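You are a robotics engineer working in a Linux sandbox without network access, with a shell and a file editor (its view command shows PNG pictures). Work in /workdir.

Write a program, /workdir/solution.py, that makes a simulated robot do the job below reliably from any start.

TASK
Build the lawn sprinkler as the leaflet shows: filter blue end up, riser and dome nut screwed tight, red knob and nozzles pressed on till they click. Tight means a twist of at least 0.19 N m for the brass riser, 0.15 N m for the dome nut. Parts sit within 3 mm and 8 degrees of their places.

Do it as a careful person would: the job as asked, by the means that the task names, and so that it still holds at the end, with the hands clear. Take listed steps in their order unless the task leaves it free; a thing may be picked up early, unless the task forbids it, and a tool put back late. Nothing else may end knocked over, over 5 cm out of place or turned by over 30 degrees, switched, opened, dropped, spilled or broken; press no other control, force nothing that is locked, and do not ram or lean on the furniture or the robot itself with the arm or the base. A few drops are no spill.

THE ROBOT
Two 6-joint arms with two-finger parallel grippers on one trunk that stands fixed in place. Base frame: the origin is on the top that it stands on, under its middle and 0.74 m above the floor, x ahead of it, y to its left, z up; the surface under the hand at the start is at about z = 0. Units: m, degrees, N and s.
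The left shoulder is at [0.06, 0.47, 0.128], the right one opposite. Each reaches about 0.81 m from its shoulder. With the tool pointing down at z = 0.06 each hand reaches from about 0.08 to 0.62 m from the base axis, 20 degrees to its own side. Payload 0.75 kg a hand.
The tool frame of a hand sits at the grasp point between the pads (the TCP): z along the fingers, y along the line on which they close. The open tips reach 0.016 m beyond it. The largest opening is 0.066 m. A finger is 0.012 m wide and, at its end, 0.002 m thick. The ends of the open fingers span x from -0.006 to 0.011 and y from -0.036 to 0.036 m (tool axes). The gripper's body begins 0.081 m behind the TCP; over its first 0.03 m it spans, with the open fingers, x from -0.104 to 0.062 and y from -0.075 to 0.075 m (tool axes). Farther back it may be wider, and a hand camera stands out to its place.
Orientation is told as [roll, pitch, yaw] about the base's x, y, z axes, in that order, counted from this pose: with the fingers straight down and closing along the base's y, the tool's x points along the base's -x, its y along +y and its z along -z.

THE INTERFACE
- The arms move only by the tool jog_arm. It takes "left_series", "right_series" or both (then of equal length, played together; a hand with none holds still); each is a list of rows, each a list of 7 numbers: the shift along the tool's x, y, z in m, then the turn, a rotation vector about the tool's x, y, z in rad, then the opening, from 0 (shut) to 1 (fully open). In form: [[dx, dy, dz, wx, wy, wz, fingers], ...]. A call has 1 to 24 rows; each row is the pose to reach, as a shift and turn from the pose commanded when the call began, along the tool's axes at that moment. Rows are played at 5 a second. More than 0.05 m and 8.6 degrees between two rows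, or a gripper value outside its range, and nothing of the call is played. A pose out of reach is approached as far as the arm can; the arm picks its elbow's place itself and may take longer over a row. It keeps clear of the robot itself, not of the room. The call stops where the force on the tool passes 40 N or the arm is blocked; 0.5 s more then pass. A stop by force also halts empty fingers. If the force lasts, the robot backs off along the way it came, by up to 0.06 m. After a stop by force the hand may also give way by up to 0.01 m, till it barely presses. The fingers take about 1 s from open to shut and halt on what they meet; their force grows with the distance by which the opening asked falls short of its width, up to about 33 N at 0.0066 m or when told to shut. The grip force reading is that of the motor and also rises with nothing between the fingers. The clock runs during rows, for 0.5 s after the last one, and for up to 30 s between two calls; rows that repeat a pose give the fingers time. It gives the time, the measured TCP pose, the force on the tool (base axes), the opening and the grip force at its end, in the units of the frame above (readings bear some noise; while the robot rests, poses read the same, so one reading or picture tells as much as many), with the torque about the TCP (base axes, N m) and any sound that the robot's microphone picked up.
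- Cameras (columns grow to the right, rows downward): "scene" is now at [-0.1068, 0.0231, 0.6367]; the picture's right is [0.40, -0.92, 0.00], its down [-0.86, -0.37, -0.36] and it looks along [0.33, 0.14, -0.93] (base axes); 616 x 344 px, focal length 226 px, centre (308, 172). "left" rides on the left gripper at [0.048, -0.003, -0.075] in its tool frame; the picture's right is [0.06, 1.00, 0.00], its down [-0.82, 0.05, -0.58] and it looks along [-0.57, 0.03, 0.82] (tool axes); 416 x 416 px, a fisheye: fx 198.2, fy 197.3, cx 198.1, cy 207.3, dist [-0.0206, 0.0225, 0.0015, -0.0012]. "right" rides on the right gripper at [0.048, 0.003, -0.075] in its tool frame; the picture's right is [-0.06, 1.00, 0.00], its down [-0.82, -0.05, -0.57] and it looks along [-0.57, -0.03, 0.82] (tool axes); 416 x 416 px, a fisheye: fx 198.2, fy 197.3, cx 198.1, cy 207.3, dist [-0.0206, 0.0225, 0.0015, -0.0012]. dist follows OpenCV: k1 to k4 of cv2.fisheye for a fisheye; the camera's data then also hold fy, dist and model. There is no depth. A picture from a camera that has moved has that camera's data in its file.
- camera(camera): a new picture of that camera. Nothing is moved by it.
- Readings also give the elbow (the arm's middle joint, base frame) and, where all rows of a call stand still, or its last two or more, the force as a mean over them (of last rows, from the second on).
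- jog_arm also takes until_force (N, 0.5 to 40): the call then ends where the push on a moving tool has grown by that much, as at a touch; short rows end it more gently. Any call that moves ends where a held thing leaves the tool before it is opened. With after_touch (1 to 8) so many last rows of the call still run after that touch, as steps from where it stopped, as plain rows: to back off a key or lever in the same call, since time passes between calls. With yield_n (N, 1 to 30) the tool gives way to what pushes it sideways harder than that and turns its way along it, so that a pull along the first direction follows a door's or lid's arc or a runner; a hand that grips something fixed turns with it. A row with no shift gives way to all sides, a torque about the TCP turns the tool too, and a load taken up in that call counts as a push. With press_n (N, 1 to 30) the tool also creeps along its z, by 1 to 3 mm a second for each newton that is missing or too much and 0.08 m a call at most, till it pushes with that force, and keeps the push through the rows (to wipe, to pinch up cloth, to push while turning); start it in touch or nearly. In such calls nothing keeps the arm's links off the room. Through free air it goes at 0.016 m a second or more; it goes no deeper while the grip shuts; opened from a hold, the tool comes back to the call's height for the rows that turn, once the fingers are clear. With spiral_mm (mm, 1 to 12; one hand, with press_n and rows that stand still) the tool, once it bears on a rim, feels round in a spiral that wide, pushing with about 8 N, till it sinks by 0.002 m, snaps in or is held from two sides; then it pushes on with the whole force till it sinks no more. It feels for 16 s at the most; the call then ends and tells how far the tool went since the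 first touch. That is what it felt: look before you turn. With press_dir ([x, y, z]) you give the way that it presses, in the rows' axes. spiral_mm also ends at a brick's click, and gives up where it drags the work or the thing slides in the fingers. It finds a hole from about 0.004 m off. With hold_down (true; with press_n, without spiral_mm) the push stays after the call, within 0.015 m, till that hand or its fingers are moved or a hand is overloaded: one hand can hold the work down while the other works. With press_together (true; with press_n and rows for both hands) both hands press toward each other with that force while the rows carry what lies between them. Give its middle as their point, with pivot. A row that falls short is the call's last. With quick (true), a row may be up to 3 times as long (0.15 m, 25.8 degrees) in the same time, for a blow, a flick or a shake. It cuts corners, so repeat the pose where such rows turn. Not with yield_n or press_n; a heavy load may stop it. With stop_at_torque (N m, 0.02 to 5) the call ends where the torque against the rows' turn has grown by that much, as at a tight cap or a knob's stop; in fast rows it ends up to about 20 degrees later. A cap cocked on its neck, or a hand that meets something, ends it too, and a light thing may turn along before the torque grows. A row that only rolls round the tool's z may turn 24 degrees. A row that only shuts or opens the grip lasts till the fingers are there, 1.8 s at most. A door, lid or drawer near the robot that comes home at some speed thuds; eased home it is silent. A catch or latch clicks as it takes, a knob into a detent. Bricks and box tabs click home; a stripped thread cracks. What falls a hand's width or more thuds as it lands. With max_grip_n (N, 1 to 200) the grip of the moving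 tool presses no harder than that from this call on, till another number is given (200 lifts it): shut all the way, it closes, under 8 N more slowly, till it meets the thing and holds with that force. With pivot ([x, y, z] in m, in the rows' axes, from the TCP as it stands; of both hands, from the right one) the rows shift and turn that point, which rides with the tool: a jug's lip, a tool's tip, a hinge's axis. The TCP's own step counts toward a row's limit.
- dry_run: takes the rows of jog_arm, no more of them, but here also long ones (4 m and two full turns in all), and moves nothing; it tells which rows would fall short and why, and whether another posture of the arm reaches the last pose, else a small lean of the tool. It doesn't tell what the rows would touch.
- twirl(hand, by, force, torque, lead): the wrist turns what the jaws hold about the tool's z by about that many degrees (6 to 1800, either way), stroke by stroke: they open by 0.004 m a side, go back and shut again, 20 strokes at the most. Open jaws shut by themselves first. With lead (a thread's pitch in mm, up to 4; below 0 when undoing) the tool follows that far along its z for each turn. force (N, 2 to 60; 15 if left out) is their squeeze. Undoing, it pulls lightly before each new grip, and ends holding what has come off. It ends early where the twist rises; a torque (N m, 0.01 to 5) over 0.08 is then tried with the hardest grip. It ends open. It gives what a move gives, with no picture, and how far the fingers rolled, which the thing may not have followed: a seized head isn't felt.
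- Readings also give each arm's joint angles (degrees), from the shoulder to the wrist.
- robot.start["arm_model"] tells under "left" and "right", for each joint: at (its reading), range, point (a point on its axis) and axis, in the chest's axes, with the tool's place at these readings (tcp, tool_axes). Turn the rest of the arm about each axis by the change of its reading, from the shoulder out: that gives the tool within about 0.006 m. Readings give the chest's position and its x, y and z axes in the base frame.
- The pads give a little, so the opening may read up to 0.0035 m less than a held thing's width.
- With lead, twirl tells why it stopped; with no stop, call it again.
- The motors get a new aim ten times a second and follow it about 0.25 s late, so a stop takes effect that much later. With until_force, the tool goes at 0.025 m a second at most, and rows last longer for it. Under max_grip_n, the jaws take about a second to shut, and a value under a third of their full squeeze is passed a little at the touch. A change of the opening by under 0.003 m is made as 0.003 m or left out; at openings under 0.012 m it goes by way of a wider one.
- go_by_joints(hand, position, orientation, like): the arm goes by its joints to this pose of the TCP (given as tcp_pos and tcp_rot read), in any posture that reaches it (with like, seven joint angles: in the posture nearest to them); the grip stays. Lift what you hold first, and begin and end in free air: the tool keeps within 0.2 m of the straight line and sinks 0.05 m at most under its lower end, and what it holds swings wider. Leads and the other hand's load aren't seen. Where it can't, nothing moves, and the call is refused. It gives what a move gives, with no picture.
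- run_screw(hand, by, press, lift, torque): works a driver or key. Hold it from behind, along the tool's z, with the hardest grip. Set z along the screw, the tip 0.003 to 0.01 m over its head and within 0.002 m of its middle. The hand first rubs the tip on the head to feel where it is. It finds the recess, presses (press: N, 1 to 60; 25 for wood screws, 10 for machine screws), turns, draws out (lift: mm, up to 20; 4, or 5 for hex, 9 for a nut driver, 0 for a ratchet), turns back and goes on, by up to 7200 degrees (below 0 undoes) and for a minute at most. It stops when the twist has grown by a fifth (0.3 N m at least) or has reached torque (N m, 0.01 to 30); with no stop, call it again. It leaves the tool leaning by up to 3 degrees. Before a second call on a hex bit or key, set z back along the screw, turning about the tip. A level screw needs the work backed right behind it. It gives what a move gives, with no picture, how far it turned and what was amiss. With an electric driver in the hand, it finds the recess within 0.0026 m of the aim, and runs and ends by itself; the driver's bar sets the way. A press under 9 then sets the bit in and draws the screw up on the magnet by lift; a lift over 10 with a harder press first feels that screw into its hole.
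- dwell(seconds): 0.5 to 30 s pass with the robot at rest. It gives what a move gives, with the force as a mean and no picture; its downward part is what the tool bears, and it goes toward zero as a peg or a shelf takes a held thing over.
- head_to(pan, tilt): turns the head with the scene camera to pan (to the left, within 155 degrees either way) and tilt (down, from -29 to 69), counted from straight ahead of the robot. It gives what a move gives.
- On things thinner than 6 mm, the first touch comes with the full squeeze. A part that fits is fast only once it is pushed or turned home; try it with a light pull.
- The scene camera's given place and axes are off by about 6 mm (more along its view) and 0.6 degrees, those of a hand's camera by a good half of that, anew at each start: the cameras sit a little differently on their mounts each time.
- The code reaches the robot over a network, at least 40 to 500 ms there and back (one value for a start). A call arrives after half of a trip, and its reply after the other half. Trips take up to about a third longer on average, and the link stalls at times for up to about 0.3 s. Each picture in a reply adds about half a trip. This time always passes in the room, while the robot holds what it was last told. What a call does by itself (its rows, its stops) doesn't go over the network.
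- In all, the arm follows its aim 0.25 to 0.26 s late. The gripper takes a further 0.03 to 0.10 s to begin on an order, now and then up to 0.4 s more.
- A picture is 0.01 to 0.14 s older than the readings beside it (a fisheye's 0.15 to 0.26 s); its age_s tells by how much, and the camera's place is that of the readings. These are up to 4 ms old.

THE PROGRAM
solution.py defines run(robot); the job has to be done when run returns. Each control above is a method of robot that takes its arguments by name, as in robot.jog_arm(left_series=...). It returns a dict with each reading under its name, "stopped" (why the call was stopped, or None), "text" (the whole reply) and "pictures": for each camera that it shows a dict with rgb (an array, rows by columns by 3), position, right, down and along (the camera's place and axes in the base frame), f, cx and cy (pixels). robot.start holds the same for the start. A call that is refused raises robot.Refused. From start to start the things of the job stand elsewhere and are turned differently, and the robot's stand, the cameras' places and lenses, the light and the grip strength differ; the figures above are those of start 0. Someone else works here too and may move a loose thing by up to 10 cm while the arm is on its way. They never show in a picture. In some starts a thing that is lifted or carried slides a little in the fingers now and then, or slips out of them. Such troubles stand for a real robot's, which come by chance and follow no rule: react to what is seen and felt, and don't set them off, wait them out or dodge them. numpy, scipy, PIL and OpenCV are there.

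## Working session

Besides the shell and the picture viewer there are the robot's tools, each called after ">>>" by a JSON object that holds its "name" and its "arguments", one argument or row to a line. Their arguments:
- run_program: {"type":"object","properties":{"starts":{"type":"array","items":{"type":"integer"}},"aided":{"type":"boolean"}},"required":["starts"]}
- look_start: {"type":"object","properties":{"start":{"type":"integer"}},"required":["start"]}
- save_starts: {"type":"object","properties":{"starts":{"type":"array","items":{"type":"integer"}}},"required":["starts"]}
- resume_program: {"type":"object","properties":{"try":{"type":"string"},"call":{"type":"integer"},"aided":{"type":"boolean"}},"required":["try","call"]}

Start 0 reads:
time_s: 0.0
left_tcp_pos: [0.2761, 0.2225, 0.3271]
left_tcp_rot: [0.8, 0.7, -0.1]
left_wrist_force: [-0.1, -0.7, -0.5]
left_moment: [0.0, 0.02, 0.01]
left_finger_gap: 0.066
left_grasp_force: 0.2
left_joint angles: [48.9, -2.1, 0.0, 73.4, 0.0, 109.9, 48.7]
left_elbow: [0.0918, 0.4339, 0.4299]
right_tcp_pos: [0.3501, -0.0262, 0.2108]
right_tcp_rot: [-1.1, 0.8, 0.5]
right_wrist_force: [0.4, 0.0, -0.2]
right_moment: [-0.04, -0.01, 0.02]
right_finger_gap: 0.066
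right_grasp_force: 0.1
right_joint angles: [56.8, 48.0, 0.0, 17.2, 0.1, 116.2, 56.3]
right_elbow: [0.204, -0.2501, 0.2851]
chest position: [0.0002, -0.0, 0.1281]
chest axes: [[1.0, 0.0, 0.0], [0.0, 1.0, 0.0], [0.0, 0.0, 1.0]]
head pan, tilt: [23.4, 68.8]
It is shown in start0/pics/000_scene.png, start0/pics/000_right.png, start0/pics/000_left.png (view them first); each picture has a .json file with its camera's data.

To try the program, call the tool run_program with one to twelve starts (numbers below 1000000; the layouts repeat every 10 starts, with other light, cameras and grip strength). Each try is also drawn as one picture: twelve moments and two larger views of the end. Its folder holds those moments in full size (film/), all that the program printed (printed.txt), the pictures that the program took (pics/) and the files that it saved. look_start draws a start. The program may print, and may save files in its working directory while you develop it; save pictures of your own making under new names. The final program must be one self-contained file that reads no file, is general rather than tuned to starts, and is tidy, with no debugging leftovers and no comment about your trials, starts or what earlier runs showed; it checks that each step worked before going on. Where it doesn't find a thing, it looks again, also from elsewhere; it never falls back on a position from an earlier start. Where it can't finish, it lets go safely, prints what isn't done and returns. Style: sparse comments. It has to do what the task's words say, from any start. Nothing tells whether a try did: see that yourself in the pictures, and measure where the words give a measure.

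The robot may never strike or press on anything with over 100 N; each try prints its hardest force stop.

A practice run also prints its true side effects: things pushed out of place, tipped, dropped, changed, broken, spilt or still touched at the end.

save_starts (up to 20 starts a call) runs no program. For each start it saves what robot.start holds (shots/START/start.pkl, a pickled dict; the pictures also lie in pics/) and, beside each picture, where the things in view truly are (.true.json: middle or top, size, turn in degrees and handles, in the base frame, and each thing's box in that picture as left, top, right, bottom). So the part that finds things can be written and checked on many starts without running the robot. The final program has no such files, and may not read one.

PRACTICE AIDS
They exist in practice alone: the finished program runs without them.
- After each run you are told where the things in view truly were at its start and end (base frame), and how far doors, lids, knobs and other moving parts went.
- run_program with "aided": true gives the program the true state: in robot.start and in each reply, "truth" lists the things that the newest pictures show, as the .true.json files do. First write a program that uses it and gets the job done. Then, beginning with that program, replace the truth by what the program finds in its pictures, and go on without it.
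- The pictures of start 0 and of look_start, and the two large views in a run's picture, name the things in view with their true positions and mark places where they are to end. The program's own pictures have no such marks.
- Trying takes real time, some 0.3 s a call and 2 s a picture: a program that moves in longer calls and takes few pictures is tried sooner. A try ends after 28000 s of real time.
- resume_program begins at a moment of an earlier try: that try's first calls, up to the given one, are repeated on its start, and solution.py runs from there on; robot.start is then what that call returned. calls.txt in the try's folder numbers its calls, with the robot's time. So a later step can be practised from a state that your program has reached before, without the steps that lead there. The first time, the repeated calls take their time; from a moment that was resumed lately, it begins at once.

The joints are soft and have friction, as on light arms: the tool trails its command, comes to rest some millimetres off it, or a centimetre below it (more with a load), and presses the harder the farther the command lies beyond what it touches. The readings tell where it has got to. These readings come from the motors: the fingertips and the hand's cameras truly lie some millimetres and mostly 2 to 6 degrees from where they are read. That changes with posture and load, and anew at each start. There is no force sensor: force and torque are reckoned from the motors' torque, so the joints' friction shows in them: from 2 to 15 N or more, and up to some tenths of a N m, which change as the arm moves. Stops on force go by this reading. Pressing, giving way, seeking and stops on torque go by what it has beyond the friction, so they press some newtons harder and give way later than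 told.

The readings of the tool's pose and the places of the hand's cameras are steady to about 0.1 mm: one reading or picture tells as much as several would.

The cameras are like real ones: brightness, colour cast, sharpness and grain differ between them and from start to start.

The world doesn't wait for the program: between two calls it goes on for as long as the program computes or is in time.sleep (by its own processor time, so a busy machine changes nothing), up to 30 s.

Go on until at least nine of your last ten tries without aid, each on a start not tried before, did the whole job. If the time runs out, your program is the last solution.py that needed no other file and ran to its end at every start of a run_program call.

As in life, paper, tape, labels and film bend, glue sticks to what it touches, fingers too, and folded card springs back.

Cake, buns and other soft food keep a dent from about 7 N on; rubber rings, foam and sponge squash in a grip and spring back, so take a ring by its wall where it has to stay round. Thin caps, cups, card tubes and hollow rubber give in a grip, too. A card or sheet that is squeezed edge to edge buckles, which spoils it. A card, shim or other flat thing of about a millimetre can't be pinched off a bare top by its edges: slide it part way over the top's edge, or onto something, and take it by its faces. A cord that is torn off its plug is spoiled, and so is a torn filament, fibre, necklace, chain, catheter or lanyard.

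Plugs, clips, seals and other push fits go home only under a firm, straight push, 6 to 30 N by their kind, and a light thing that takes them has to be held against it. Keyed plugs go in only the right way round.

```bash
cd /workdir; ls -laR . | head -50; for f in start0/pics/*.json; do echo $f; cat $f; echo; done; nproc; free -g; python3 -c "import cv2, scipy, numpy; print(cv2.__version__, scipy.__version__, numpy.__version__)"; pip list 2>/dev/null
```

```text
.:
total 16
drwxr-xr-x  4 agent agent 4096 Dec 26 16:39 .
drwxr-xr-x 22 root  root  4096 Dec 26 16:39 ..
drwxr-xr-x  2 agent agent 4096 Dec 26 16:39 pics
drwxr-xr-x  3 agent agent 4096 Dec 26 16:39 start0

./pics:
total 8
drwxr-xr-x 2 agent agent 4096 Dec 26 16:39 .
drwxr-xr-x 4 agent agent 4096 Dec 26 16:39 ..

./start0:
total 12
drwxr-xr-x 3 agent agent 4096 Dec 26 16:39 .
drwxr-xr-x 4 agent agent 4096 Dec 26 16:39 ..
drwxr-xr-x 2 agent agent 4096 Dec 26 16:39 pics

./start0/pics:
total 860
drwxr-xr-x 2 agent agent   4096 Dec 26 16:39 .
drwxr-xr-x 3 agent agent   4096 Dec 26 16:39 ..
-rw-r--r-- 1 agent agent    275 Jan  1  1970 000_left.json
-rw-r--r-- 1 agent agent 251011 Jan  1  1970 000_left.png
-rw-r--r-- 1 agent agent    275 Jan  1  1970 000_right.json
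-rw-r--r-- 1 agent agent 252578 Jan  1  1970 000_right.png
-rw-r--r-- 1 agent agent    198 Jan  1  1970 000_scene.json
-rw-r--r-- 1 agent agent 349404 Jan  1  1970 000_scene.png
start0/pics/000_left.json
{"position": [0.2299, 0.2182, 0.4018], "right": [-0.0583, 0.9982, 0.0163], "down": [0.8243, 0.0389, 0.5648], "along": [0.5631, 0.0464, -0.8251], "f": 198.2, "cx": 198.1, "cy": 207.3, "fy": 197.3, "dist": [-0.0206, 0.0225, 0.0015, -0.0012], "model": "fisheye", "age_s": 0.216}
start0/pics/000_right.json
{"position": [0.3036, -0.021, 0.2854], "right": [0.0506, 0.9985, -0.019], "down": [0.8256, -0.0311, 0.5634], "along": [0.5619, -0.0443, -0.826], "f": 198.2, "cx": 198.1, "cy": 207.3, "fy": 197.3, "dist": [-0.0206, 0.0225, 0.0015, -0.0012], "model": "fisheye", "age_s": 0.184}
start0/pics/000_scene.json
{"position": [-0.1068, 0.0231, 0.6367], "right": [0.3976, -0.9176, 0.0], "down": [-0.8552, -0.3706, -0.3624], "along": [0.3325, 0.1441, -0.932], "f": 225.7, "cx": 308.0, "cy": 172.0, "age_s": 0.045}
2
               total        used        free      shared  buff/cache   available
Mem:               3           0           3           0           0           3
Swap:              0           0           0
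4.12.0 1.16.1 2.3.5
```

View /workdir/start0/pics/000_scene.png

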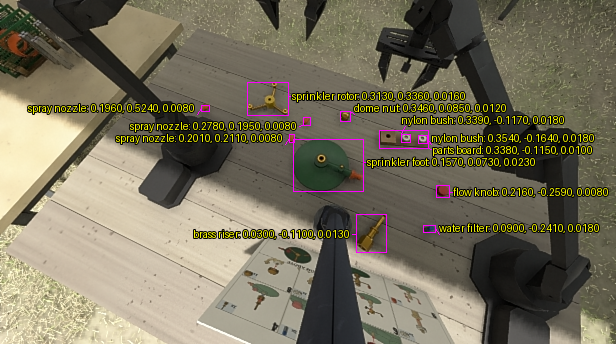

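View /workdir/start0/pics/000_right.png

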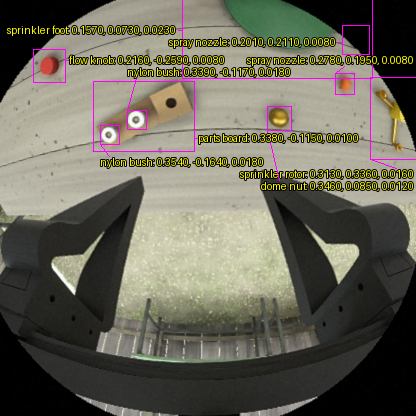

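View /workdir/start0/pics/000_left.png

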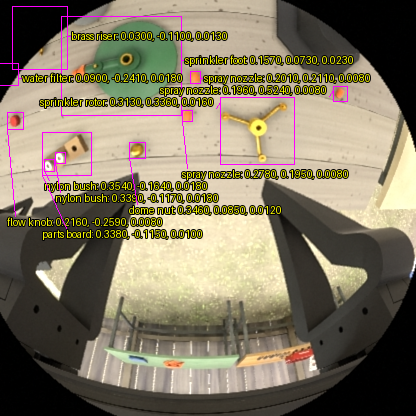

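>>> {"name": "save_starts", "arguments": {
  "starts": [0,1,2,3,4,5,6,7,8,9,10,11,12,13,14,15,16,17,18,19]
}}

```text
shots/0: start.pkl, pics/000_scene.true.json, pics/000_right.true.json, pics/000_left.true.json
start 1: the simulator could not run this start; take another
start 2: the simulator could not run this start; take another
shots/3: start.pkl, pics/000_scene.true.json, pics/000_right.true.json, pics/000_left.true.json
shots/4: start.pkl, pics/000_scene.true.json, pics/000_right.true.json, pics/000_left.true.json
shots/5: start.pkl, pics/000_scene.true.json, pics/000_right.true.json, pics/000_left.true.json
start 6: the simulator could not run this start; take another
shots/7: start.pkl, pics/000_scene.true.json, pics/000_right.true.json, pics/000_left.true.json
shots/8: start.pkl, pics/000_scene.true.json, pics/000_right.true.json, pics/000_left.true.json
shots/9: start.pkl, pics/000_scene.true.json, pics/000_right.true.json, pics/000_left.true.json
shots/10: start.pkl, pics/000_scene.true.json, pics/000_right.true.json, pics/000_left.true.json
shots/11: start.pkl, pics/000_scene.true.json, pics/000_right.true.json, pics/000_left.true.json
shots/12: start.pkl, pics/000_scene.true.json, pics/000_right.true.json, pics/000_left.true.json
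shots/13: start.pkl, pics/000_scene.true.json, pics/000_right.true.json, pics/000_left.true.json
shots/14: start.pkl, pics/000_scene.true.json, pics/000_right.true.json, pics/000_left.true.json
shots/15: start.pkl, pics/000_scene.true.json, pics/000_right.true.json, pics/000_left.true.json
shots/16: start.pkl, pics/000_scene.true.json, pics/000_right.true.json, pics/000_left.true.json
shots/17: start.pkl, pics/000_scene.true.json, pics/000_right.true.json, pics/000_left.true.json
shots/18: start.pkl, pics/000_scene.true.json, pics/000_right.true.json, pics/000_left.true.json
shots/19: start.pkl, pics/000_scene.true.json, pics/000_right.true.json, pics/000_left.true.json
```

>>> {"name": "look_start", "arguments": {
  "start": 1
}}

```text
start 1: the simulator could not run this start; take another
```

```bash
cd /workdir; ls shots/0 shots/0/pics; cat shots/0/pics/000_scene.true.json; python3 -c "
import pickle
d=pickle.load(open('shots/0/start.pkl','rb'))
for k,v in d.items():
    if k=='pictures':
        for c,p in v.items(): print(c,{a:(b.shape if hasattr(b,'shape') else b) for a,b in p.items()})
    else: print(k,':',v)
"
```

```text
shots/0:
pics
start.pkl

shots/0/pics:
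000_left.json
000_left.png
000_left.true.json
000_right.json
000_right.png
000_right.true.json
000_scene.json
000_scene.png
000_scene.true.json
{"time_s": 0.0, "things": [{"name": "sprinkler foot", "centre": [0.157, 0.073, 0.023], "size": [0.212, 0.17, 0.046], "yaw": -90.0, "tilt": 0, "foot_top_z": [0.0, 0.046], "box": [293, 139, 363, 191]}, {"name": "water filter", "centre": [0.09, -0.241, 0.018], "size": [0.013, 0.013, 0.036], "yaw": -89.0, "tilt": 0, "foot_top_z": [0.0, 0.036], "box": [423, 225, 435, 232]}, {"name": "nylon bush", "centre": [0.354, -0.164, 0.018], "size": [0.024, 0.024, 0.008], "yaw": 108.0, "tilt": 0, "foot_top_z": [0.014, 0.022], "box": [418, 135, 427, 143]}, {"name": "nylon bush", "centre": [0.339, -0.117, 0.018], "size": [0.024, 0.024, 0.008], "yaw": 108.0, "tilt": 0, "foot_top_z": [0.014, 0.022], "box": [401, 134, 410, 142]}, {"name": "sprinkler rotor", "centre": [0.313, 0.336, 0.016], "size": [0.134, 0.118, 0.032], "yaw": -76.0, "tilt": 0, "foot_top_z": [0.0, 0.032], "box": [247, 82, 288, 115]}, {"name": "brass riser", "centre": [0.03, -0.11, 0.013], "size": [0.032, 0.037, 0.113], "yaw": -17.0, "tilt": 96, "foot_top_z": [-0.008, 0.035], "box": [356, 214, 386, 252]}, {"name": "spray nozzle", "centre": [0.278, 0.195, 0.008], "size": [0.016, 0.016, 0.021], "yaw": -6.0, "tilt": 90, "foot_top_z": [0.0, 0.016], "box": [303, 117, 310, 125]}, {"name": "spray nozzle", "centre": [0.196, 0.524, 0.008], "size": [0.016, 0.016, 0.021], "yaw": 153.0, "tilt": 90, "foot_top_z": [0.0, 0.016], "box": [201, 105, 209, 111]}, {"name": "spray nozzle", "centre": [0.201, 0.211, 0.008], "size": [0.016, 0.016, 0.021], "yaw": 16.0, "tilt": 90, "foot_top_z": [0.0, 0.016], "box": [289, 134, 294, 142]}, {"name": "dome nut", "centre": [0.346, 0.085, 0.012], "size": [0.028, 0.028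, 0.023], "yaw": -105.0, "tilt": 0, "foot_top_z": [0.0, 0.023], "box": [340, 111, 350, 121]}, {"name": "flow knob", "centre": [0.216, -0.259, 0.008], "size": [0.03, 0.03, 0.016], "yaw": -132.0, "tilt": 0, "foot_top_z": [0.0, 0.016], "box": [436, 185, 449, 197]}, {"name": "parts board", "centre": [0.338, -0.115, 0.01], "size": [0.15, 0.044, 0.02], "yaw": 108.0, "tilt": 0, "foot_top_z": [0.0, 0.02], "box": [379, 130, 428, 148]}]}stopped : None
text : time_s: 0.0
left_tcp_pos: [0.2761, 0.2225, 0.3271]
left_tcp_rot: [0.8, 0.7, -0.1]
left_wrist_force: [-0.1, -0.7, -0.5]
left_moment: [0.0, 0.02, 0.01]
left_finger_gap: 0.066
left_grasp_force: 0.2
left_joint angles: [48.9, -2.1, 0.0, 73.4, 0.0, 109.9, 48.7]
left_elbow: [0.0918, 0.4339, 0.4299]
right_tcp_pos: [0.3501, -0.0262, 0.2108]
right_tcp_rot: [-1.1, 0.8, 0.5]
right_wrist_force: [0.4, 0.0, -0.2]
right_moment: [-0.04, -0.01, 0.02]
right_finger_gap: 0.066
right_grasp_force: 0.1
right_joint angles: [56.8, 48.0, 0.0, 17.2, 0.1, 116.2, 56.3]
right_elbow: [0.204, -0.2501, 0.2851]
chest position: [0.0002, -0.0, 0.1281]
chest axes: [[1.0, 0.0, 0.0], [0.0, 1.0, 0.0], [0.0, 0.0, 1.0]]
head pan, tilt: [23.4, 68.8]
time_s : 0.0
left_tcp_pos : [0.2761, 0.2225, 0.3271]
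left_tcp_rot : [0.8, 0.7, -0.1]
left_wrist_force : [-0.1, -0.7, -0.5]
left_moment : [0.0, 0.02, 0.01]
left_finger_gap : 0.066
left_grasp_force : 0.2
left_joint angles : [48.9, -2.1, 0.0, 73.4, 0.0, 109.9, 48.7]
left_elbow : [0.0918, 0.4339, 0.4299]
right_tcp_pos : [0.3501, -0.0262, 0.2108]
right_tcp_rot : [-1.1, 0.8, 0.5]
right_wrist_force : [0.4, 0.0, -0.2]
right_moment : [-0.04, -0.01, 0.02]
right_finger_gap : 0.066
right_grasp_force : 0.1
right_joint angles : [56.8, 48.0, 0.0, 17.2, 0.1, 116.2, 56.3]
right_elbow : [0.204, -0.2501, 0.2851]
chest position : [0.0002, -0.0, 0.1281]
chest axes : [[1.0, 0.0, 0.0], [0.0, 1.0, 0.0], [0.0, 0.0, 1.0]]
head pan, tilt : [23.4, 68.8]
scene {'position': (3,), 'right': (3,), 'down': (3,), 'along': (3,), 'f': 225.7, 'cx': 308.0, 'cy': 172.0, 'age_s': 0.045, 'rgb': (344, 616, 3)}
right {'position': (3,), 'right': (3,), 'down': (3,), 'along': (3,), 'f': 198.2, 'cx': 198.1, 'cy': 207.3, 'fy': 197.3, 'dist': (4,), 'model': 'fisheye', 'age_s': 0.184, 'rgb': (416, 416, 3)}
left {'position': (3,), 'right': (3,), 'down': (3,), 'along': (3,), 'f': 198.2, 'cx': 198.1, 'cy': 207.3, 'fy': 197.3, 'dist': (4,), 'model': 'fisheye', 'age_s': 0.216, 'rgb': (416, 416, 3)}
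arm_model : {'left': {'at': [48.87, -2.14, 0.0, 73.37, 0.02, 109.87, 48.75], 'range': [[-175.0, 175.0], [-104.0, 70.0], [0.0, 0.0], [2.0, 178.0], [-175.0, 175.0], [-105.0, 126.0], [-175.0, 175.0]], 'point': [[0.06, 0.47, -0.048], [0.06, 0.47, 0.0], [0.06, 0.47, 0.0], [0.0918, 0.4336, 0.302], [0.2163, 0.291, 0.3664], [0.2786, 0.2197, 0.3986], [0.2773, 0.2211, 0.2939]], 'axis': [[0.0, 0.0, -1.0], [0.7532, 0.6578, 0.0], [0.0, 0.0, 0.0], [0.7532, 0.6578, 0.0], [-0.6228, 0.7132, -0.3218], [0.7533, 0.6577, -0.0003], [0.0128, -0.0142, 0.9998]], 'slides': [False, False, False, False, False, False, False], 'tcp': [0.2761, 0.2225, 0.1989], 'tool_axes': [[-0.9999, 0.0014, 0.0121], [0.0016, 0.9999, 0.0142], [-0.012, 0.0142, -0.9998]]}, 'right': {'at': [56.81, 47.98, 0.0, 17.24, 0.09, 116.19, 56.29], 'range': [[-175.0, 175.0], [-104.0, 70.0], [0.0, 0.0], [2.0, 178.0], [-175.0, 175.0], [-105.0, 126.0], [-175.0, 175.0]], 'point': [[0.06, -0.47, -0.048], [0.06, -0.47, 0.0], [0.06, -0.47, 0.0], [0.2038, -0.2501, 0.1566], [0.3033, -0.0982, 0.2404], [0.353, -0.0222, 0.2824], [0.3514, -0.0243, 0.1776]], 'axis': [[0.0, 0.0, 1.0], [-0.8368, 0.5475, 0.0], [0.0, 0.0, 0.0], [-0.8368, 0.5475, 0.0], [0.4971, 0.7598, 0.4191], [-0.8372, 0.5469, 0.0015], [-0.0147, -0.0197, -0.9997]], 'slides': [False, False, False, False, False, False, False], 'tcp': [0.3501, -0.0261, 0.0827], 'tool_axes': [[-0.9999, -0.0088, 0.0141], [-0.0091, 0.9998, -0.0196], [-0.0139, -0.0197, -0.9997]]}}
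```

```bash
cd /workdir; python3 -c "
import cv2,numpy as np
ims=[cv2.imread(f'shots/{s}/pics/000_scene.png') for s in [0,11,12,3,4,5,16,7,8,9]]
g=np.vstack([np.hstack(ims[i:i+2]) for i in range(0,10,2)])
cv2.imwrite('/tmp/a.png',g)
im=cv2.imread('shots/0/pics/000_scene.png')
cv2.imwrite('/tmp/b.png',cv2.resize(im,None,fx=3,fy=3,interpolation=cv2.INTER_CUBIC))
"
```

```text
(no output)
```

View /tmp/a.png

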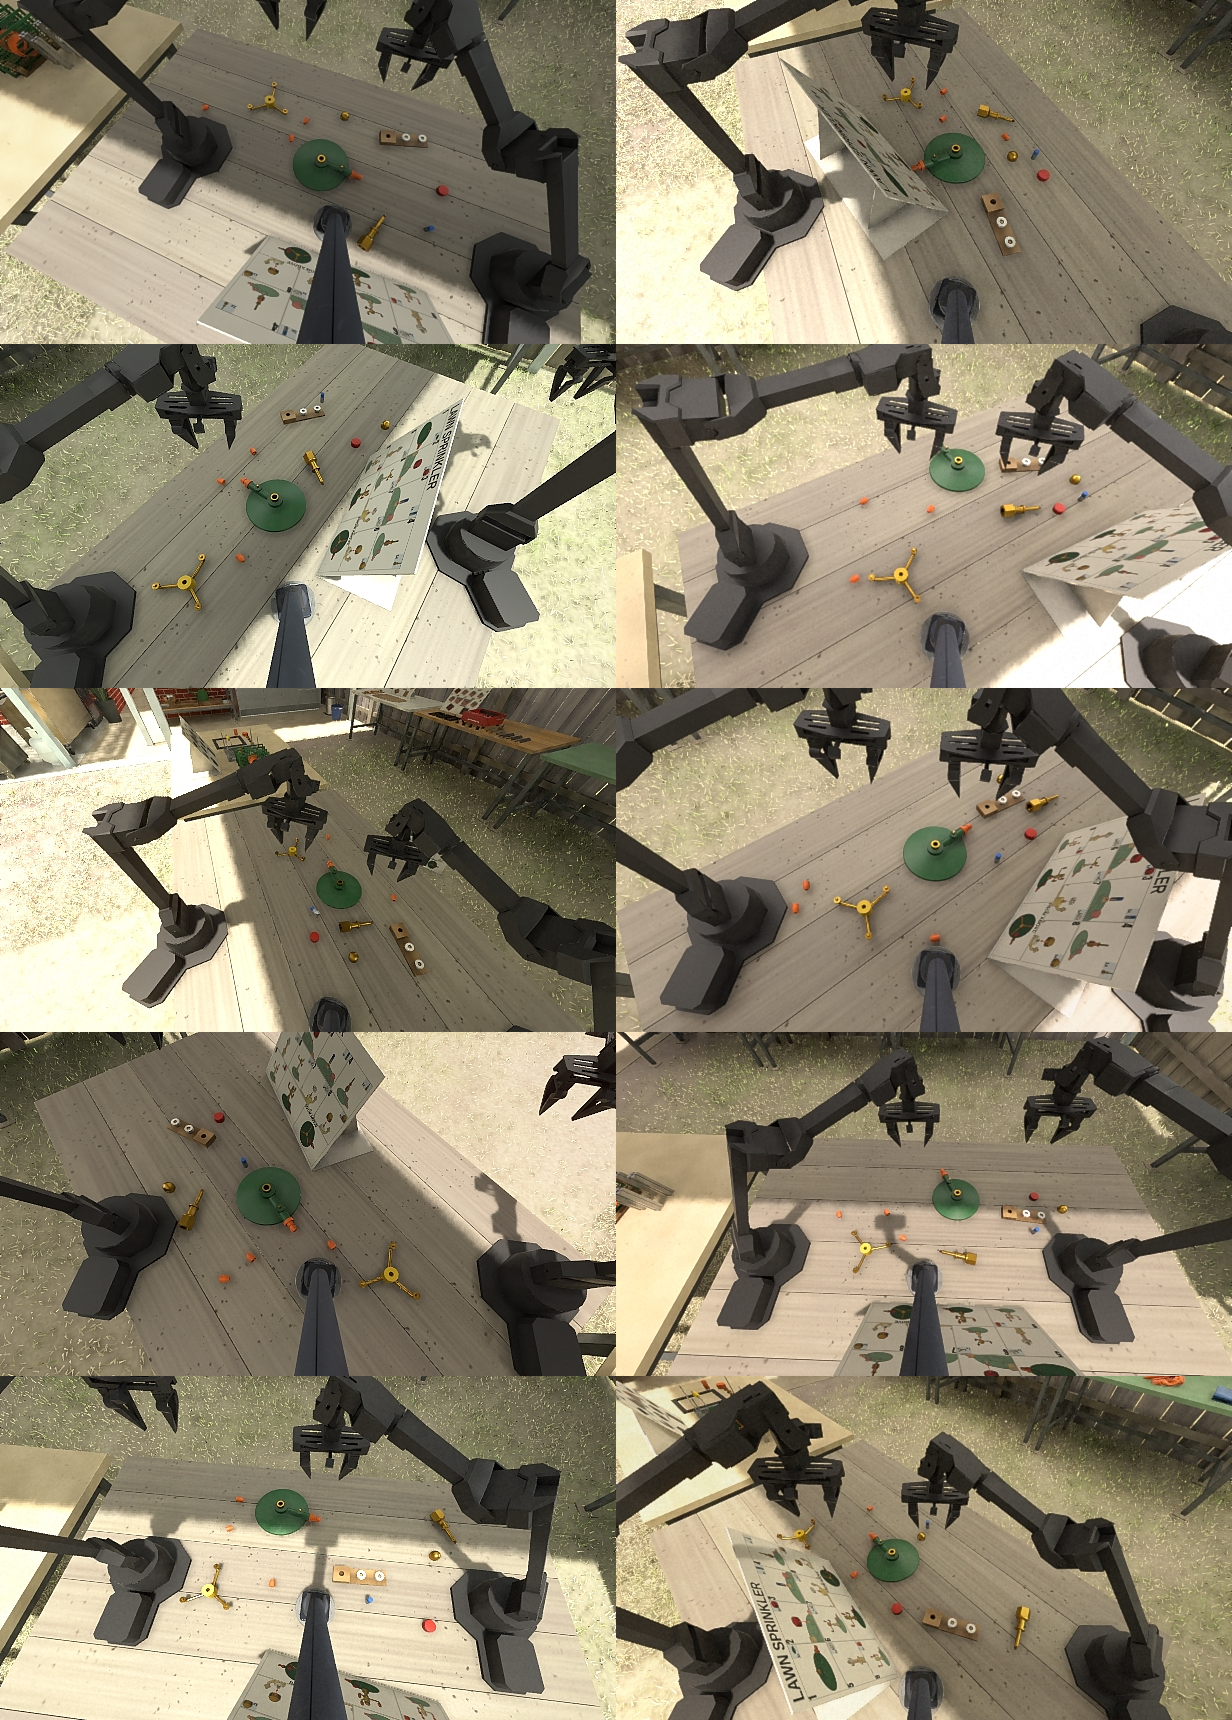

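View /tmp/b.png

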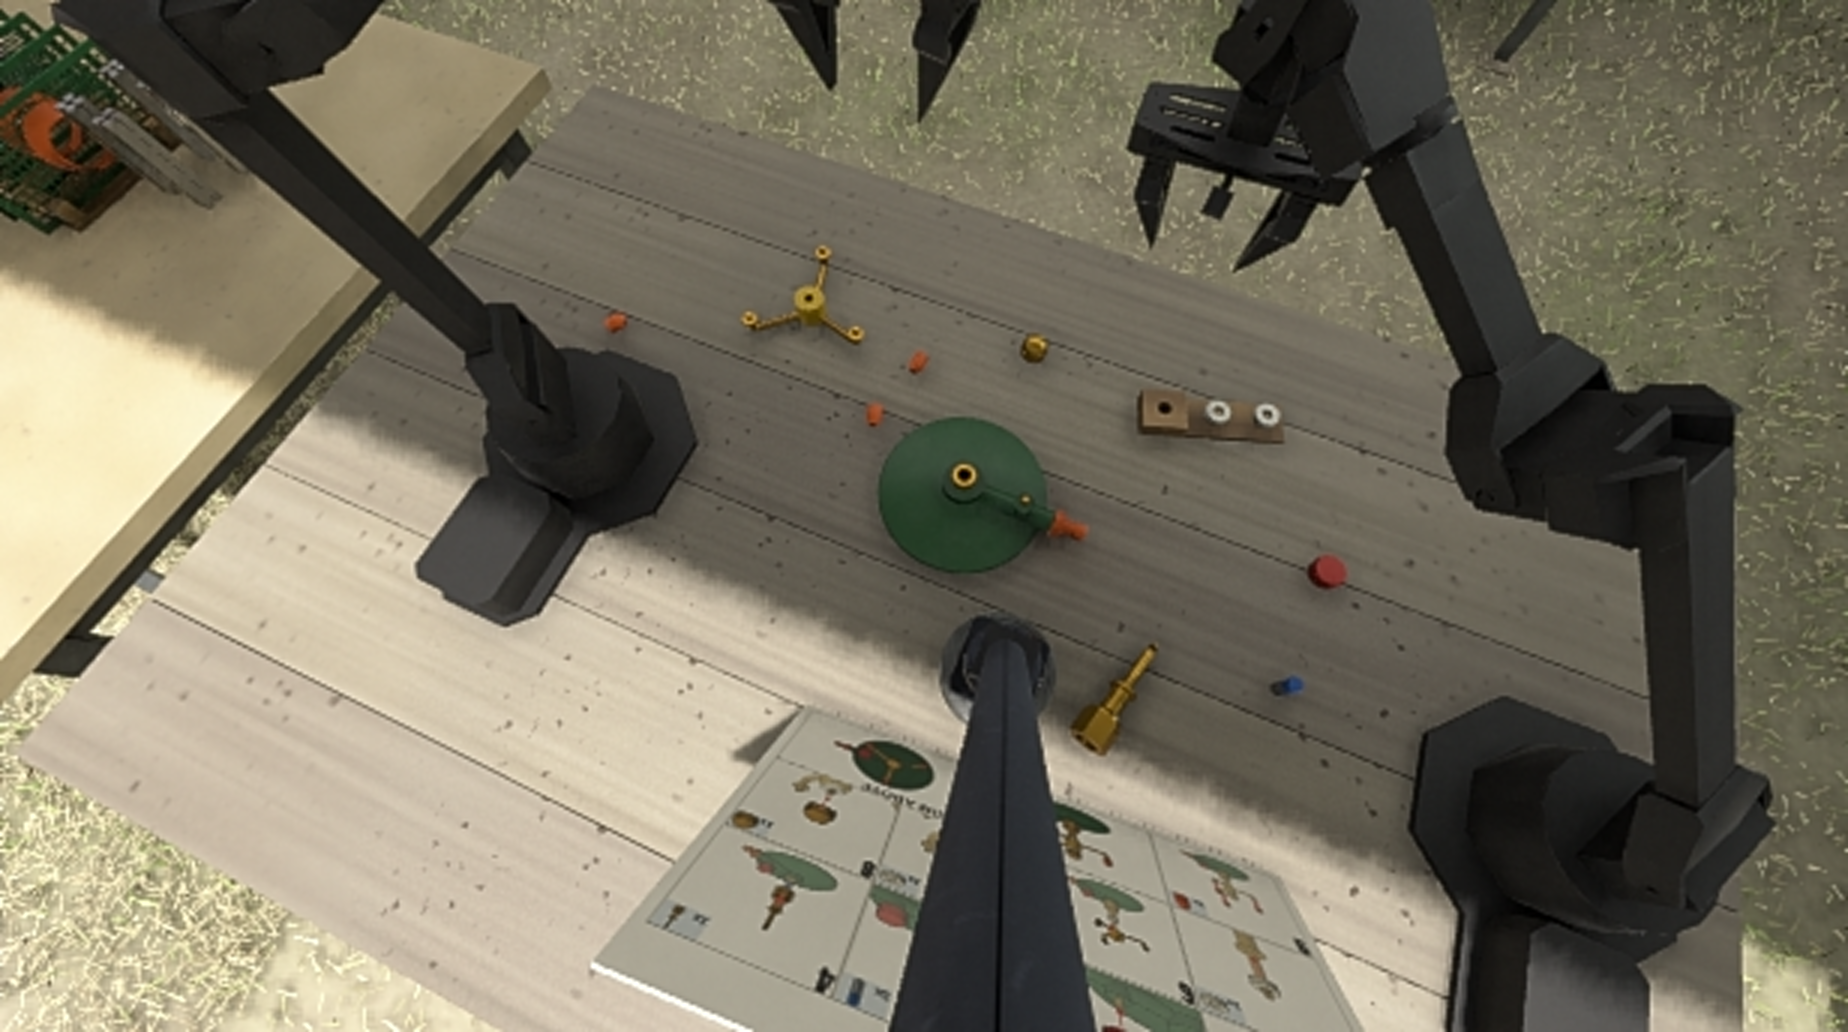

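```bash
cd /workdir; python3 -c "
import json,pickle,glob
for s in [0,10,11,12,3,13,4,14,5,15,16,7,17,8,18,9,19]:
    T={}
    for c in ['scene','left','right']:
        for t in json.load(open(f'shots/{s}/pics/000_{c}.true.json'))['things']:
            T[(t['name'],tuple(t['centre']))]=t
    d=pickle.load(open(f'shots/{s}/start.pkl','rb'))
    print('==',s,d['left_tcp_pos'],d['left_tcp_rot'],d['right_tcp_pos'],d['right_tcp_rot'],d['head pan, tilt'],d['pictures']['scene']['position'].round(3),d['pictures']['scene']['f'], 'sh',d['arm_model']['left']['point'][1],d['arm_model']['right']['point'][1], d['chest position'])
    print('   '+'; '.join(f\"{k[0].split()[-1]} {t['centre']} y{t['yaw']:.0f} t{t['tilt']}\" for k,t in sorted(T.items())))
"
```

```text
== 0 [0.2761, 0.2225, 0.3271] [0.8, 0.7, -0.1] [0.3501, -0.0262, 0.2108] [-1.1, 0.8, 0.5] [23.4, 68.8] [-0.107  0.023  0.637] 225.7 sh [0.06, 0.47, 0.0] [0.06, -0.47, 0.0] [0.0002, -0.0, 0.1281]
   riser [0.03, -0.11, 0.013] y-17 t96; nut [0.346, 0.085, 0.012] y-105 t0; knob [0.216, -0.259, 0.008] y-132 t0; bush [0.339, -0.117, 0.018] y108 t0; bush [0.354, -0.164, 0.018] y108 t0; board [0.338, -0.115, 0.01] y108 t0; nozzle [0.196, 0.524, 0.008] y153 t90; nozzle [0.201, 0.211, 0.008] y16 t90; nozzle [0.278, 0.195, 0.008] y-6 t90; foot [0.157, 0.073, 0.023] y-90 t0; rotor [0.313, 0.336, 0.016] y-76 t0; filter [0.09, -0.241, 0.018] y-89 t0
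== 10 [0.288, 0.2065, 0.2743] [0.9, 0.7, -0.1] [0.3458, -0.0606, 0.2118] [-1.1, 0.9, 0.5] [5.8, 68.8] [-0.102  0.006  0.637] 281.0 sh [0.06, 0.47, 0.0] [0.06, -0.47, 0.0] [-0.0, -0.0001, 0.1279]
   riser [0.03, -0.11, 0.013] y-17 t96; nut [0.346, 0.085, 0.012] y-105 t0; knob [0.216, -0.259, 0.008] y-132 t0; bush [0.339, -0.117, 0.018] y108 t0; bush [0.354, -0.164, 0.018] y108 t0; board [0.338, -0.115, 0.01] y108 t0; nozzle [0.196, 0.524, 0.008] y153 t90; nozzle [0.201, 0.211, 0.008] y16 t90; nozzle [0.278, 0.195, 0.008] y-6 t90; foot [0.157, 0.073, 0.023] y-90 t0; rotor [0.313, 0.336, 0.016] y-76 t0; filter [0.09, -0.241, 0.018] y-89 t0
== 11 [0.2924, 0.2004, 0.3048] [1.0, 0.8, -0.1] [0.3951, -0.4711, 0.202] [0.0, 1.1, 0.1] [20.5, 58.0] [-0.093  0.025  0.649] 285.4 sh [0.06, 0.47, 0.0] [0.06, -0.47, 0.0] [0.0001, -0.0001, 0.128]
   riser [0.547, 0.035, 0.013] y-88 t96; nut [0.419, -0.041, 0.012] y-31 t0; knob [0.387, -0.13, 0.008] y-137 t0; leaflet [0.227, 0.3, 0.133] y58 t0; bush [0.17, -0.082, 0.018] y35 t0; bush [0.211, -0.054, 0.018] y35 t0; board [0.213, -0.052, 0.01] y35 t0; nozzle [0.479, -0.01, 0.008] y53 t90; nozzle [0.483, 0.183, 0.008] y161 t90; nozzle [0.596, 0.22, 0.008] y158 t90; foot [0.347, 0.125, 0.023] y134 t0; rotor [0.52, 0.339, 0.016] y32 t0; filter [0.439, -0.097, 0.018] y47 t0
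== 12 [0.335, 0.1108, 0.2129] [1.0, 0.8, -0.4] [0.3241, -0.7199, 0.23] [1.0, 1.2, -0.2] [-10.5, 63.0] [-0.095 -0.012  0.643] 255.4 sh [0.06, 0.47, 0.0] [0.06, -0.47, 0.0] [0.0, -0.0, 0.128]
   riser [0.376, -0.125, 0.013] y-168 t96; nut [0.52, -0.396, 0.012] y-43 t0; knob [0.461, -0.275, 0.008] y24 t0; leaflet [0.176, -0.263, 0.133] y144 t0; bush [0.623, -0.132, 0.018] y96 t0; bush [0.628, -0.181, 0.018] y96 t0; board [0.622, -0.13, 0.01] y96 t0; nozzle [0.138, 0.115, 0.008] y35 t90; nozzle [0.387, 0.159, 0.008] y-126 t90; nozzle [0.486, 0.055, 0.008] y-156 t90; foot [0.296, 0.021, 0.023] y43 t0; rotor [0.11, 0.235, 0.016] y-124 t0; filter [0.681, -0.21, 0.018] y-162 t0
== 3 [0.322, 0.1451, 0.2134] [0.9, 0.8, -0.2] [0.3437, -0.0817, 0.2118] [-1.1, 0.7, 0.2] [14.4, 58.2] [-0.09   0.018  0.649] 274.5 sh [0.06, 0.47, 0.0] [0.06, -0.47, 0.0] [0.0, -0.0001, 0.1278]
   riser [0.374, -0.136, 0.013] y-65 t96; nut [0.526, -0.283, 0.012] y86 t0; knob [0.406, -0.236, 0.008] y100 t0; leaflet [0.257, -0.371, 0.133] y129 t0; bush [0.548, -0.135, 0.018] y109 t0; bush [0.564, -0.182, 0.018] y109 t0; board [0.547, -0.133, 0.01] y109 t0; nozzle [0.075, 0.234, 0.008] y-43 t90; nozzle [0.291, 0.295, 0.008] y-30 t90; nozzle [0.313, 0.107, 0.008] y-23 t90; foot [0.492, 0.08, 0.023] y46 t0; rotor [0.097, 0.114, 0.016] y140 t0; filter [0.457, -0.297, 0.018] y-145 t0
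== 13 [0.3601, 0.212, 0.2141] [0.8, 0.9, -0.2] [0.3418, -0.0931, 0.2126] [-1.1, 0.7, 0.1] [7.9, 59.0] [-0.09   0.01   0.648] 279.7 sh [0.06, 0.47, 0.0] [0.06, -0.47, 0.0] [-0.0001, -0.0, 0.1281]
   riser [0.374, -0.136, 0.013] y-65 t96; nut [0.526, -0.283, 0.012] y86 t0; knob [0.406, -0.237, 0.008] y100 t0; leaflet [0.26, -0.37, 0.133] y131 t0; bush [0.548, -0.135, 0.018] y109 t0; bush [0.564, -0.182, 0.018] y109 t0; board [0.547, -0.133, 0.01] y109 t0; nozzle [0.075, 0.234, 0.008] y-43 t90; nozzle [0.291, 0.295, 0.008] y-30 t90; nozzle [0.313, 0.107, 0.008] y-23 t90; foot [0.492, 0.08, 0.023] y46 t0; rotor [0.097, 0.114, 0.016] y140 t0; filter [0.457, -0.297, 0.018] y-145 t0
== 4 [0.2884, 0.2057, 0.2957] [0.8, 0.7, -0.3] [0.3484, -0.0414, 0.2109] [-1.0, 0.8, 0.7] [21.2, 47.2] [-0.082  0.03   0.664] 214.8 sh [0.06, 0.47, 0.0] [0.06, -0.47, 0.0] [0.0001, 0.0, 0.1279]
   riser [0.278, -0.008, 0.013] y-57 t96; nut [0.176, -0.021, 0.012] y37 t0; knob [0.191, 0.107, 0.008] y-102 t0; bush [0.22, -0.199, 0.018] y35 t0; bush [0.261, -0.17, 0.018] y35 t0; board [0.263, -0.169, 0.01] y35 t0; nozzle [0.43, -0.111, 0.008] y7 t90; foot [0.418, 0.098, 0.023] y34 t0; rotor [0.501, 0.338, 0.016] y36 t0; filter [0.279, 0.137, 0.007] y-26 t90
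== 14 [0.2767, 0.7622, 0.25] [-1.2, 1.0, 0.4] [0.3398, -0.0888, 0.2119] [-0.9, 0.7, 0.5] [1.9, 58.1] [-0.088  0.002  0.649] 250.0 sh [0.06, 0.47, 0.0] [0.06, -0.47, 0.0] [-0.0001, 0.0, 0.128]
   riser [0.278, -0.008, 0.013] y-57 t96; nut [0.176, -0.021, 0.012] y37 t0; knob [0.191, 0.107, 0.008] y-102 t0; bush [0.22, -0.199, 0.018] y35 t0; bush [0.261, -0.17, 0.018] y35 t0; board [0.263, -0.169, 0.01] y35 t0; nozzle [0.43, -0.111, 0.008] y7 t90; nozzle [0.658, 0.294, 0.008] y-145 t90; nozzle [0.662, 0.212, 0.008] y27 t90; foot [0.418, 0.098, 0.023] y34 t0; rotor [0.5, 0.338, 0.016] y36 t0; filter [0.279, 0.137, 0.007] y-26 t90
== 5 [0.2928, 0.1988, 0.2708] [0.8, 0.7, -0.3] [0.2854, -0.0395, 0.2651] [-1.2, 0.6, 0.4] [8.0, 60.3] [-0.091  0.01   0.646] 283.0 sh [0.06, 0.47, 0.0] [0.06, -0.47, 0.0] [0.0001, -0.0002, 0.1279]
   riser [0.518, -0.263, 0.013] y-54 t96; nut [0.598, -0.139, 0.012] y161 t0; knob [0.397, -0.219, 0.008] y-31 t0; leaflet [0.183, -0.297, 0.133] y150 t0; bush [0.501, -0.139, 0.018] y127 t0; bush [0.531, -0.18, 0.018] y127 t0; board [0.5, -0.138, 0.01] y127 t0; nozzle [0.075, 0.01, 0.008] y-69 t90; nozzle [0.099, 0.345, 0.008] y23 t90; nozzle [0.16, 0.34, 0.008] y23 t90; foot [0.318, 0.022, 0.023] y-44 t0; rotor [0.133, 0.171, 0.016] y-128 t0; filter [0.299, -0.126, 0.018] y-99 t0
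== 15 [0.3341, 0.2513, 0.2567] [0.7, 0.9, -0.2] [0.3823, -0.638, 0.2428] [0.6, 1.4, -0.3] [-4.3, 57.9] [-0.088 -0.005  0.649] 211.4 sh [0.06, 0.47, 0.0] [0.06, -0.47, 0.0] [-0.0002, 0.0001, 0.128]
   riser [0.518, -0.263, 0.013] y-54 t96; nut [0.598, -0.139, 0.012] y161 t0; knob [0.397, -0.219, 0.008] y-31 t0; leaflet [0.183, -0.297, 0.133] y150 t0; bush [0.501, -0.139, 0.018] y127 t0; nozzle [0.075, 0.01, 0.008] y-69 t90; nozzle [0.099, 0.345, 0.008] y23 t90; nozzle [0.16, 0.34, 0.008] y23 t90; foot [0.318, 0.022, 0.023] y-44 t0; rotor [0.133, 0.171, 0.016] y-128 t0; filter [0.299, -0.126, 0.018] y-99 t0
== 16 [0.3402, 0.3809, 0.3188] [0.4, 0.9, 0.1] [0.3943, -0.4698, 0.202] [-0.1, 1.1, 0.4] [7.8, 65.2] [-0.098  0.008  0.64 ] 267.6 sh [0.06, 0.47, 0.0] [0.06, -0.47, 0.0] [0.0001, 0.0, 0.1281]
   riser [0.141, 0.334, 0.013] y-4 t96; nut [0.191, 0.42, 0.012] y-55 t0; knob [0.442, 0.353, 0.008] y166 t0; leaflet [0.525, 0.07, 0.133] y-151 t0; bush [0.38, 0.423, 0.018] y-112 t0; bush [0.398, 0.469, 0.018] y-112 t0; board [0.379, 0.421, 0.01] y-112 t0; nozzle [-0.019, 0.211, 0.008] y99 t90; nozzle [0.037, 0.165, 0.008] y-126 t90; nozzle [0.093, -0.022, 0.008] y-139 t90; foot [0.191, 0.141, 0.023] y-138 t0; rotor [0.028, -0.174, 0.016] y146 t0; filter [0.287, 0.236, 0.018] y124 t0
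== 7 [0.3489, 0.0489, 0.2119] [1.1, 0.8, -0.4] [0.3424, -0.2988, 0.2442] [-0.6, 0.7, 0.1] [1.9, 60.9] [-0.092  0.002  0.645] 205.0 sh [0.06, 0.47, 0.0] [0.06, -0.47, 0.0] [0.0001, 0.0, 0.1281]
   riser [0.076, -0.098, 0.013] y77 t96; nut [0.252, -0.472, 0.012] y35 t0; knob [0.299, -0.384, 0.008] y164 t0; bush [0.219, -0.385, 0.018] y84 t0; bush [0.225, -0.335, 0.018] y84 t0; board [0.225, -0.333, 0.01] y84 t0; nozzle [0.127, 0.073, 0.008] y66 t90; nozzle [0.203, 0.298, 0.008] y24 t90; nozzle [0.219, 0.138, 0.008] y-140 t90; foot [0.302, -0.095, 0.023] y24 t0; rotor [0.068, 0.188, 0.016] y74 t0; filter [0.163, -0.352, 0.018] y169 t0
== 17 [0.3405, 0.091, 0.2129] [1.1, 0.8, -0.4] [0.3608, -0.2092, 0.2143] [-0.7, 0.9, 0.2] [-16.3, 68.8] [-0.104 -0.016  0.637] 265.6 sh [0.06, 0.47, 0.0] [0.06, -0.47, 0.0] [-0.0, -0.0001, 0.1281]
   riser [0.076, -0.098, 0.013] y77 t96; nut [0.252, -0.472, 0.012] y35 t0; knob [0.299, -0.384, 0.008] y164 t0; bush [0.219, -0.385, 0.018] y84 t0; bush [0.225, -0.335, 0.018] y84 t0; board [0.225, -0.333, 0.01] y84 t0; nozzle [0.127, 0.073, 0.008] y66 t90; nozzle [0.203, 0.298, 0.008] y24 t90; nozzle [0.219, 0.138, 0.008] y-140 t90; foot [0.302, -0.095, 0.023] y24 t0; rotor [0.068, 0.188, 0.016] y74 t0; filter [0.163, -0.352, 0.018] y169 t0
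== 8 [0.2996, 0.366, 0.2951] [0.4, 0.9, 0.0] [0.2875, -0.0008, 0.2125] [-1.1, 0.6, 0.5] [6.1, 66.2] [-0.099  0.006  0.639] 232.4 sh [0.06, 0.47, 0.0] [0.06, -0.47, 0.0] [0.0002, 0.0, 0.1281]
   riser [0.287, -0.371, 0.013] y-149 t96; nut [0.193, -0.333, 0.012] y75 t0; knob [-0.008, -0.297, 0.008] y178 t0; bush [0.107, -0.118, 0.018] y92 t0; bush [0.108, -0.168, 0.018] y92 t0; board [0.107, -0.116, 0.01] y92 t0; nozzle [0.06, 0.124, 0.008] y-175 t90; nozzle [0.215, 0.282, 0.008] y121 t90; nozzle [0.321, 0.274, 0.008] y87 t90; foot [0.291, 0.113, 0.023] y-103 t0; rotor [0.009, 0.271, 0.016] y147 t0; filter [0.038, -0.141, 0.018] y-26 t0
== 18 [0.3323, 0.4536, 0.2412] [0.0, 1.0, 0.1] [0.3947, -0.4699, 0.2023] [-0.1, 1.2, -0.2] [-0.4, 66.2] [-0.098 -0.     0.639] 225.2 sh [0.06, 0.47, 0.0] [0.06, -0.47, 0.0] [0.0001, -0.0, 0.1281]
   riser [0.287, -0.371, 0.013] y-149 t96; nut [0.193, -0.333, 0.012] y75 t0; knob [-0.008, -0.297, 0.008] y178 t0; bush [0.107, -0.118, 0.018] y92 t0; bush [0.108, -0.168, 0.018] y92 t0; nozzle [0.06, 0.124, 0.008] y-175 t90; nozzle [0.215, 0.282, 0.008] y121 t90; nozzle [0.321, 0.274, 0.008] y87 t90; foot [0.291, 0.113, 0.023] y-103 t0; rotor [0.009, 0.271, 0.016] y147 t0; filter [0.038, -0.141, 0.018] y-26 t0
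== 9 [0.2796, 0.2172, 0.3139] [0.9, 0.6, 0.4] [0.3514, -0.0263, 0.2085] [-1.2, 0.8, 0.5] [0.2, 52.4] [-0.082  0.     0.656] 245.1 sh [0.06, 0.47, 0.0] [0.06, -0.47, 0.0] [-0.0001, 0.0001, 0.1281]
   riser [0.149, -0.26, 0.013] y157 t96; nut [0.47, 0.006, 0.012] y-120 t0; knob [0.203, 0.071, 0.008] y150 t0; leaflet [0.142, 0.254, 0.133] y37 t0; bush [0.146, -0.129, 0.018] y73 t0; bush [0.161, -0.081, 0.018] y73 t0; board [0.161, -0.079, 0.01] y73 t0; nozzle [0.315, 0.211, 0.008] y143 t90; nozzle [0.609, 0.204, 0.008] y141 t90; nozzle [0.663, 0.076, 0.008] y43 t90; foot [0.392, 0.111, 0.023] y42 t0; rotor [0.479, 0.415, 0.016] y-113 t0; filter [0.517, -0.015, 0.018] y-119 t0
== 19 [0.3369, 0.2474, 0.2137] [0.8, 0.8, -0.2] [0.2869, -0.007, 0.2109] [-1.2, 0.6, 0.6] [12.1, 61.1] [-0.093  0.014  0.645] 246.8 sh [0.06, 0.47, 0.0] [0.06, -0.47, 0.0] [0.0001, -0.0001, 0.1282]
   riser [0.149, -0.26, 0.013] y157 t96; nut [0.47, 0.007, 0.012] y-120 t0; knob [0.203, 0.071, 0.008] y150 t0; leaflet [0.142, 0.254, 0.133] y38 t0; bush [0.146, -0.129, 0.018] y73 t0; bush [0.161, -0.081, 0.018] y73 t0; board [0.161, -0.079, 0.01] y73 t0; nozzle [0.315, 0.211, 0.008] y143 t90; nozzle [0.609, 0.204, 0.008] y141 t90; nozzle [0.663, 0.076, 0.008] y43 t90; foot [0.392, 0.111, 0.023] y42 t0; rotor [0.479, 0.415, 0.016] y-113 t0; filter [0.517, -0.015, 0.018] y-118 t0
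```

```bash
cd /workdir; grep -o '{"name": "leaflet[^}]*}' shots/16/pics/000_scene.true.json; mkdir -p dev; cat > dev/base0.py <<'EOF'
import numpy as np, cv2, time, pickle
from scipy.spatial.transform import Rotation as Rot
R0 = np.diag([-1.0, 1.0, -1.0])
def rpy2R(rpy):
    return Rot.from_euler('xyz', rpy, degrees=True).as_matrix() @ R0
def R2rpy(R):
    return Rot.from_matrix(R @ R0).as_euler('xyz', degrees=True)
def pose(r, h):
    return np.array(r[h+'_tcp_pos']), rpy2R(r[h+'_tcp_rot'])
class Arm:
    def __init__(s, robot, h):
        s.robot, s.h = robot, h
        s.r = robot.start
        s.p, s.R = pose(s.r, h)
        s.g = 1.0
    def go(s, p, R=None, g=None, step=0.04, **kw):
        R = s.R if R is None else R
        if g is not None: s.g = g
        p = np.array(p, float)
        rv = Rot.from_matrix(s.R.T @ R).as_rotvec()
        n = int(max(1, np.ceil(np.linalg.norm(p - s.p) / step), np.ceil(np.degrees(np.linalg.norm(rv)) / 8)))
        k = int(np.ceil(n / 24)); m = int(np.ceil(n / k))
        p0, Ra = s.p.copy(), s.R.copy()
        for j in range(k):
            rows = []
            for i in range(1, m + 1):
                t = (j * m + i) / (k * m)
                pt = p0 + (p - p0) * t; Rt = Ra @ Rot.from_rotvec(rv * t).as_matrix()
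                rows.append([*map(float, s.R.T @ (pt - s.p)), *map(float, Rot.from_matrix(s.R.T @ Rt).as_rotvec()), float(s.g)])
            s.r = s.robot.jog_arm(**{s.h + '_series': rows}, **kw)
            s.p, s.R = pt, Rt
            if s.r['stopped']: print('stopped', s.r['stopped']); break
        return s.r
EOF
cat > dev/e1.py <<'EOF'
def run(robot):
    L = Arm(robot, 'left')
    yaw = np.radians(-151); c = np.array([0.525, 0.07, 0.133])
    ex = np.array([np.cos(yaw), np.sin(yaw), 0]); n = np.array([np.sin(yaw), -np.cos(yaw), 0])
    az = np.degrees(np.arctan2(-n[1], -n[0]))
    R = rpy2R([0, -25, az])
    for dx, dz, d in [(0, 0.06, 0.17), (-0.1, 0.08, 0.1), (0, 0.08, 0.1), (0.1, 0.08, 0.1), (0.1, -0.02, 0.14), (0, -0.02, 0.14), (-0.1, -0.02, 0.14)]:
        r = L.go(c + ex * dx + n * d + [0, 0, dz], R)
        print(r['text'], list(r['pictures']))
        r = robot.camera(camera='left')
        print(r.keys())
    print(r['text'])
EOF
cat dev/base0.py dev/e1.py > solution.py
```

```text
{"name": "leaflet", "centre": [0.525, 0.07, 0.133], "size": [0.42, 0.193, 0.265], "yaw": -151.0, "tilt": 0, "foot_top_z": [0.0, 0.265], "box": [265, 0, 386, 140]}
```

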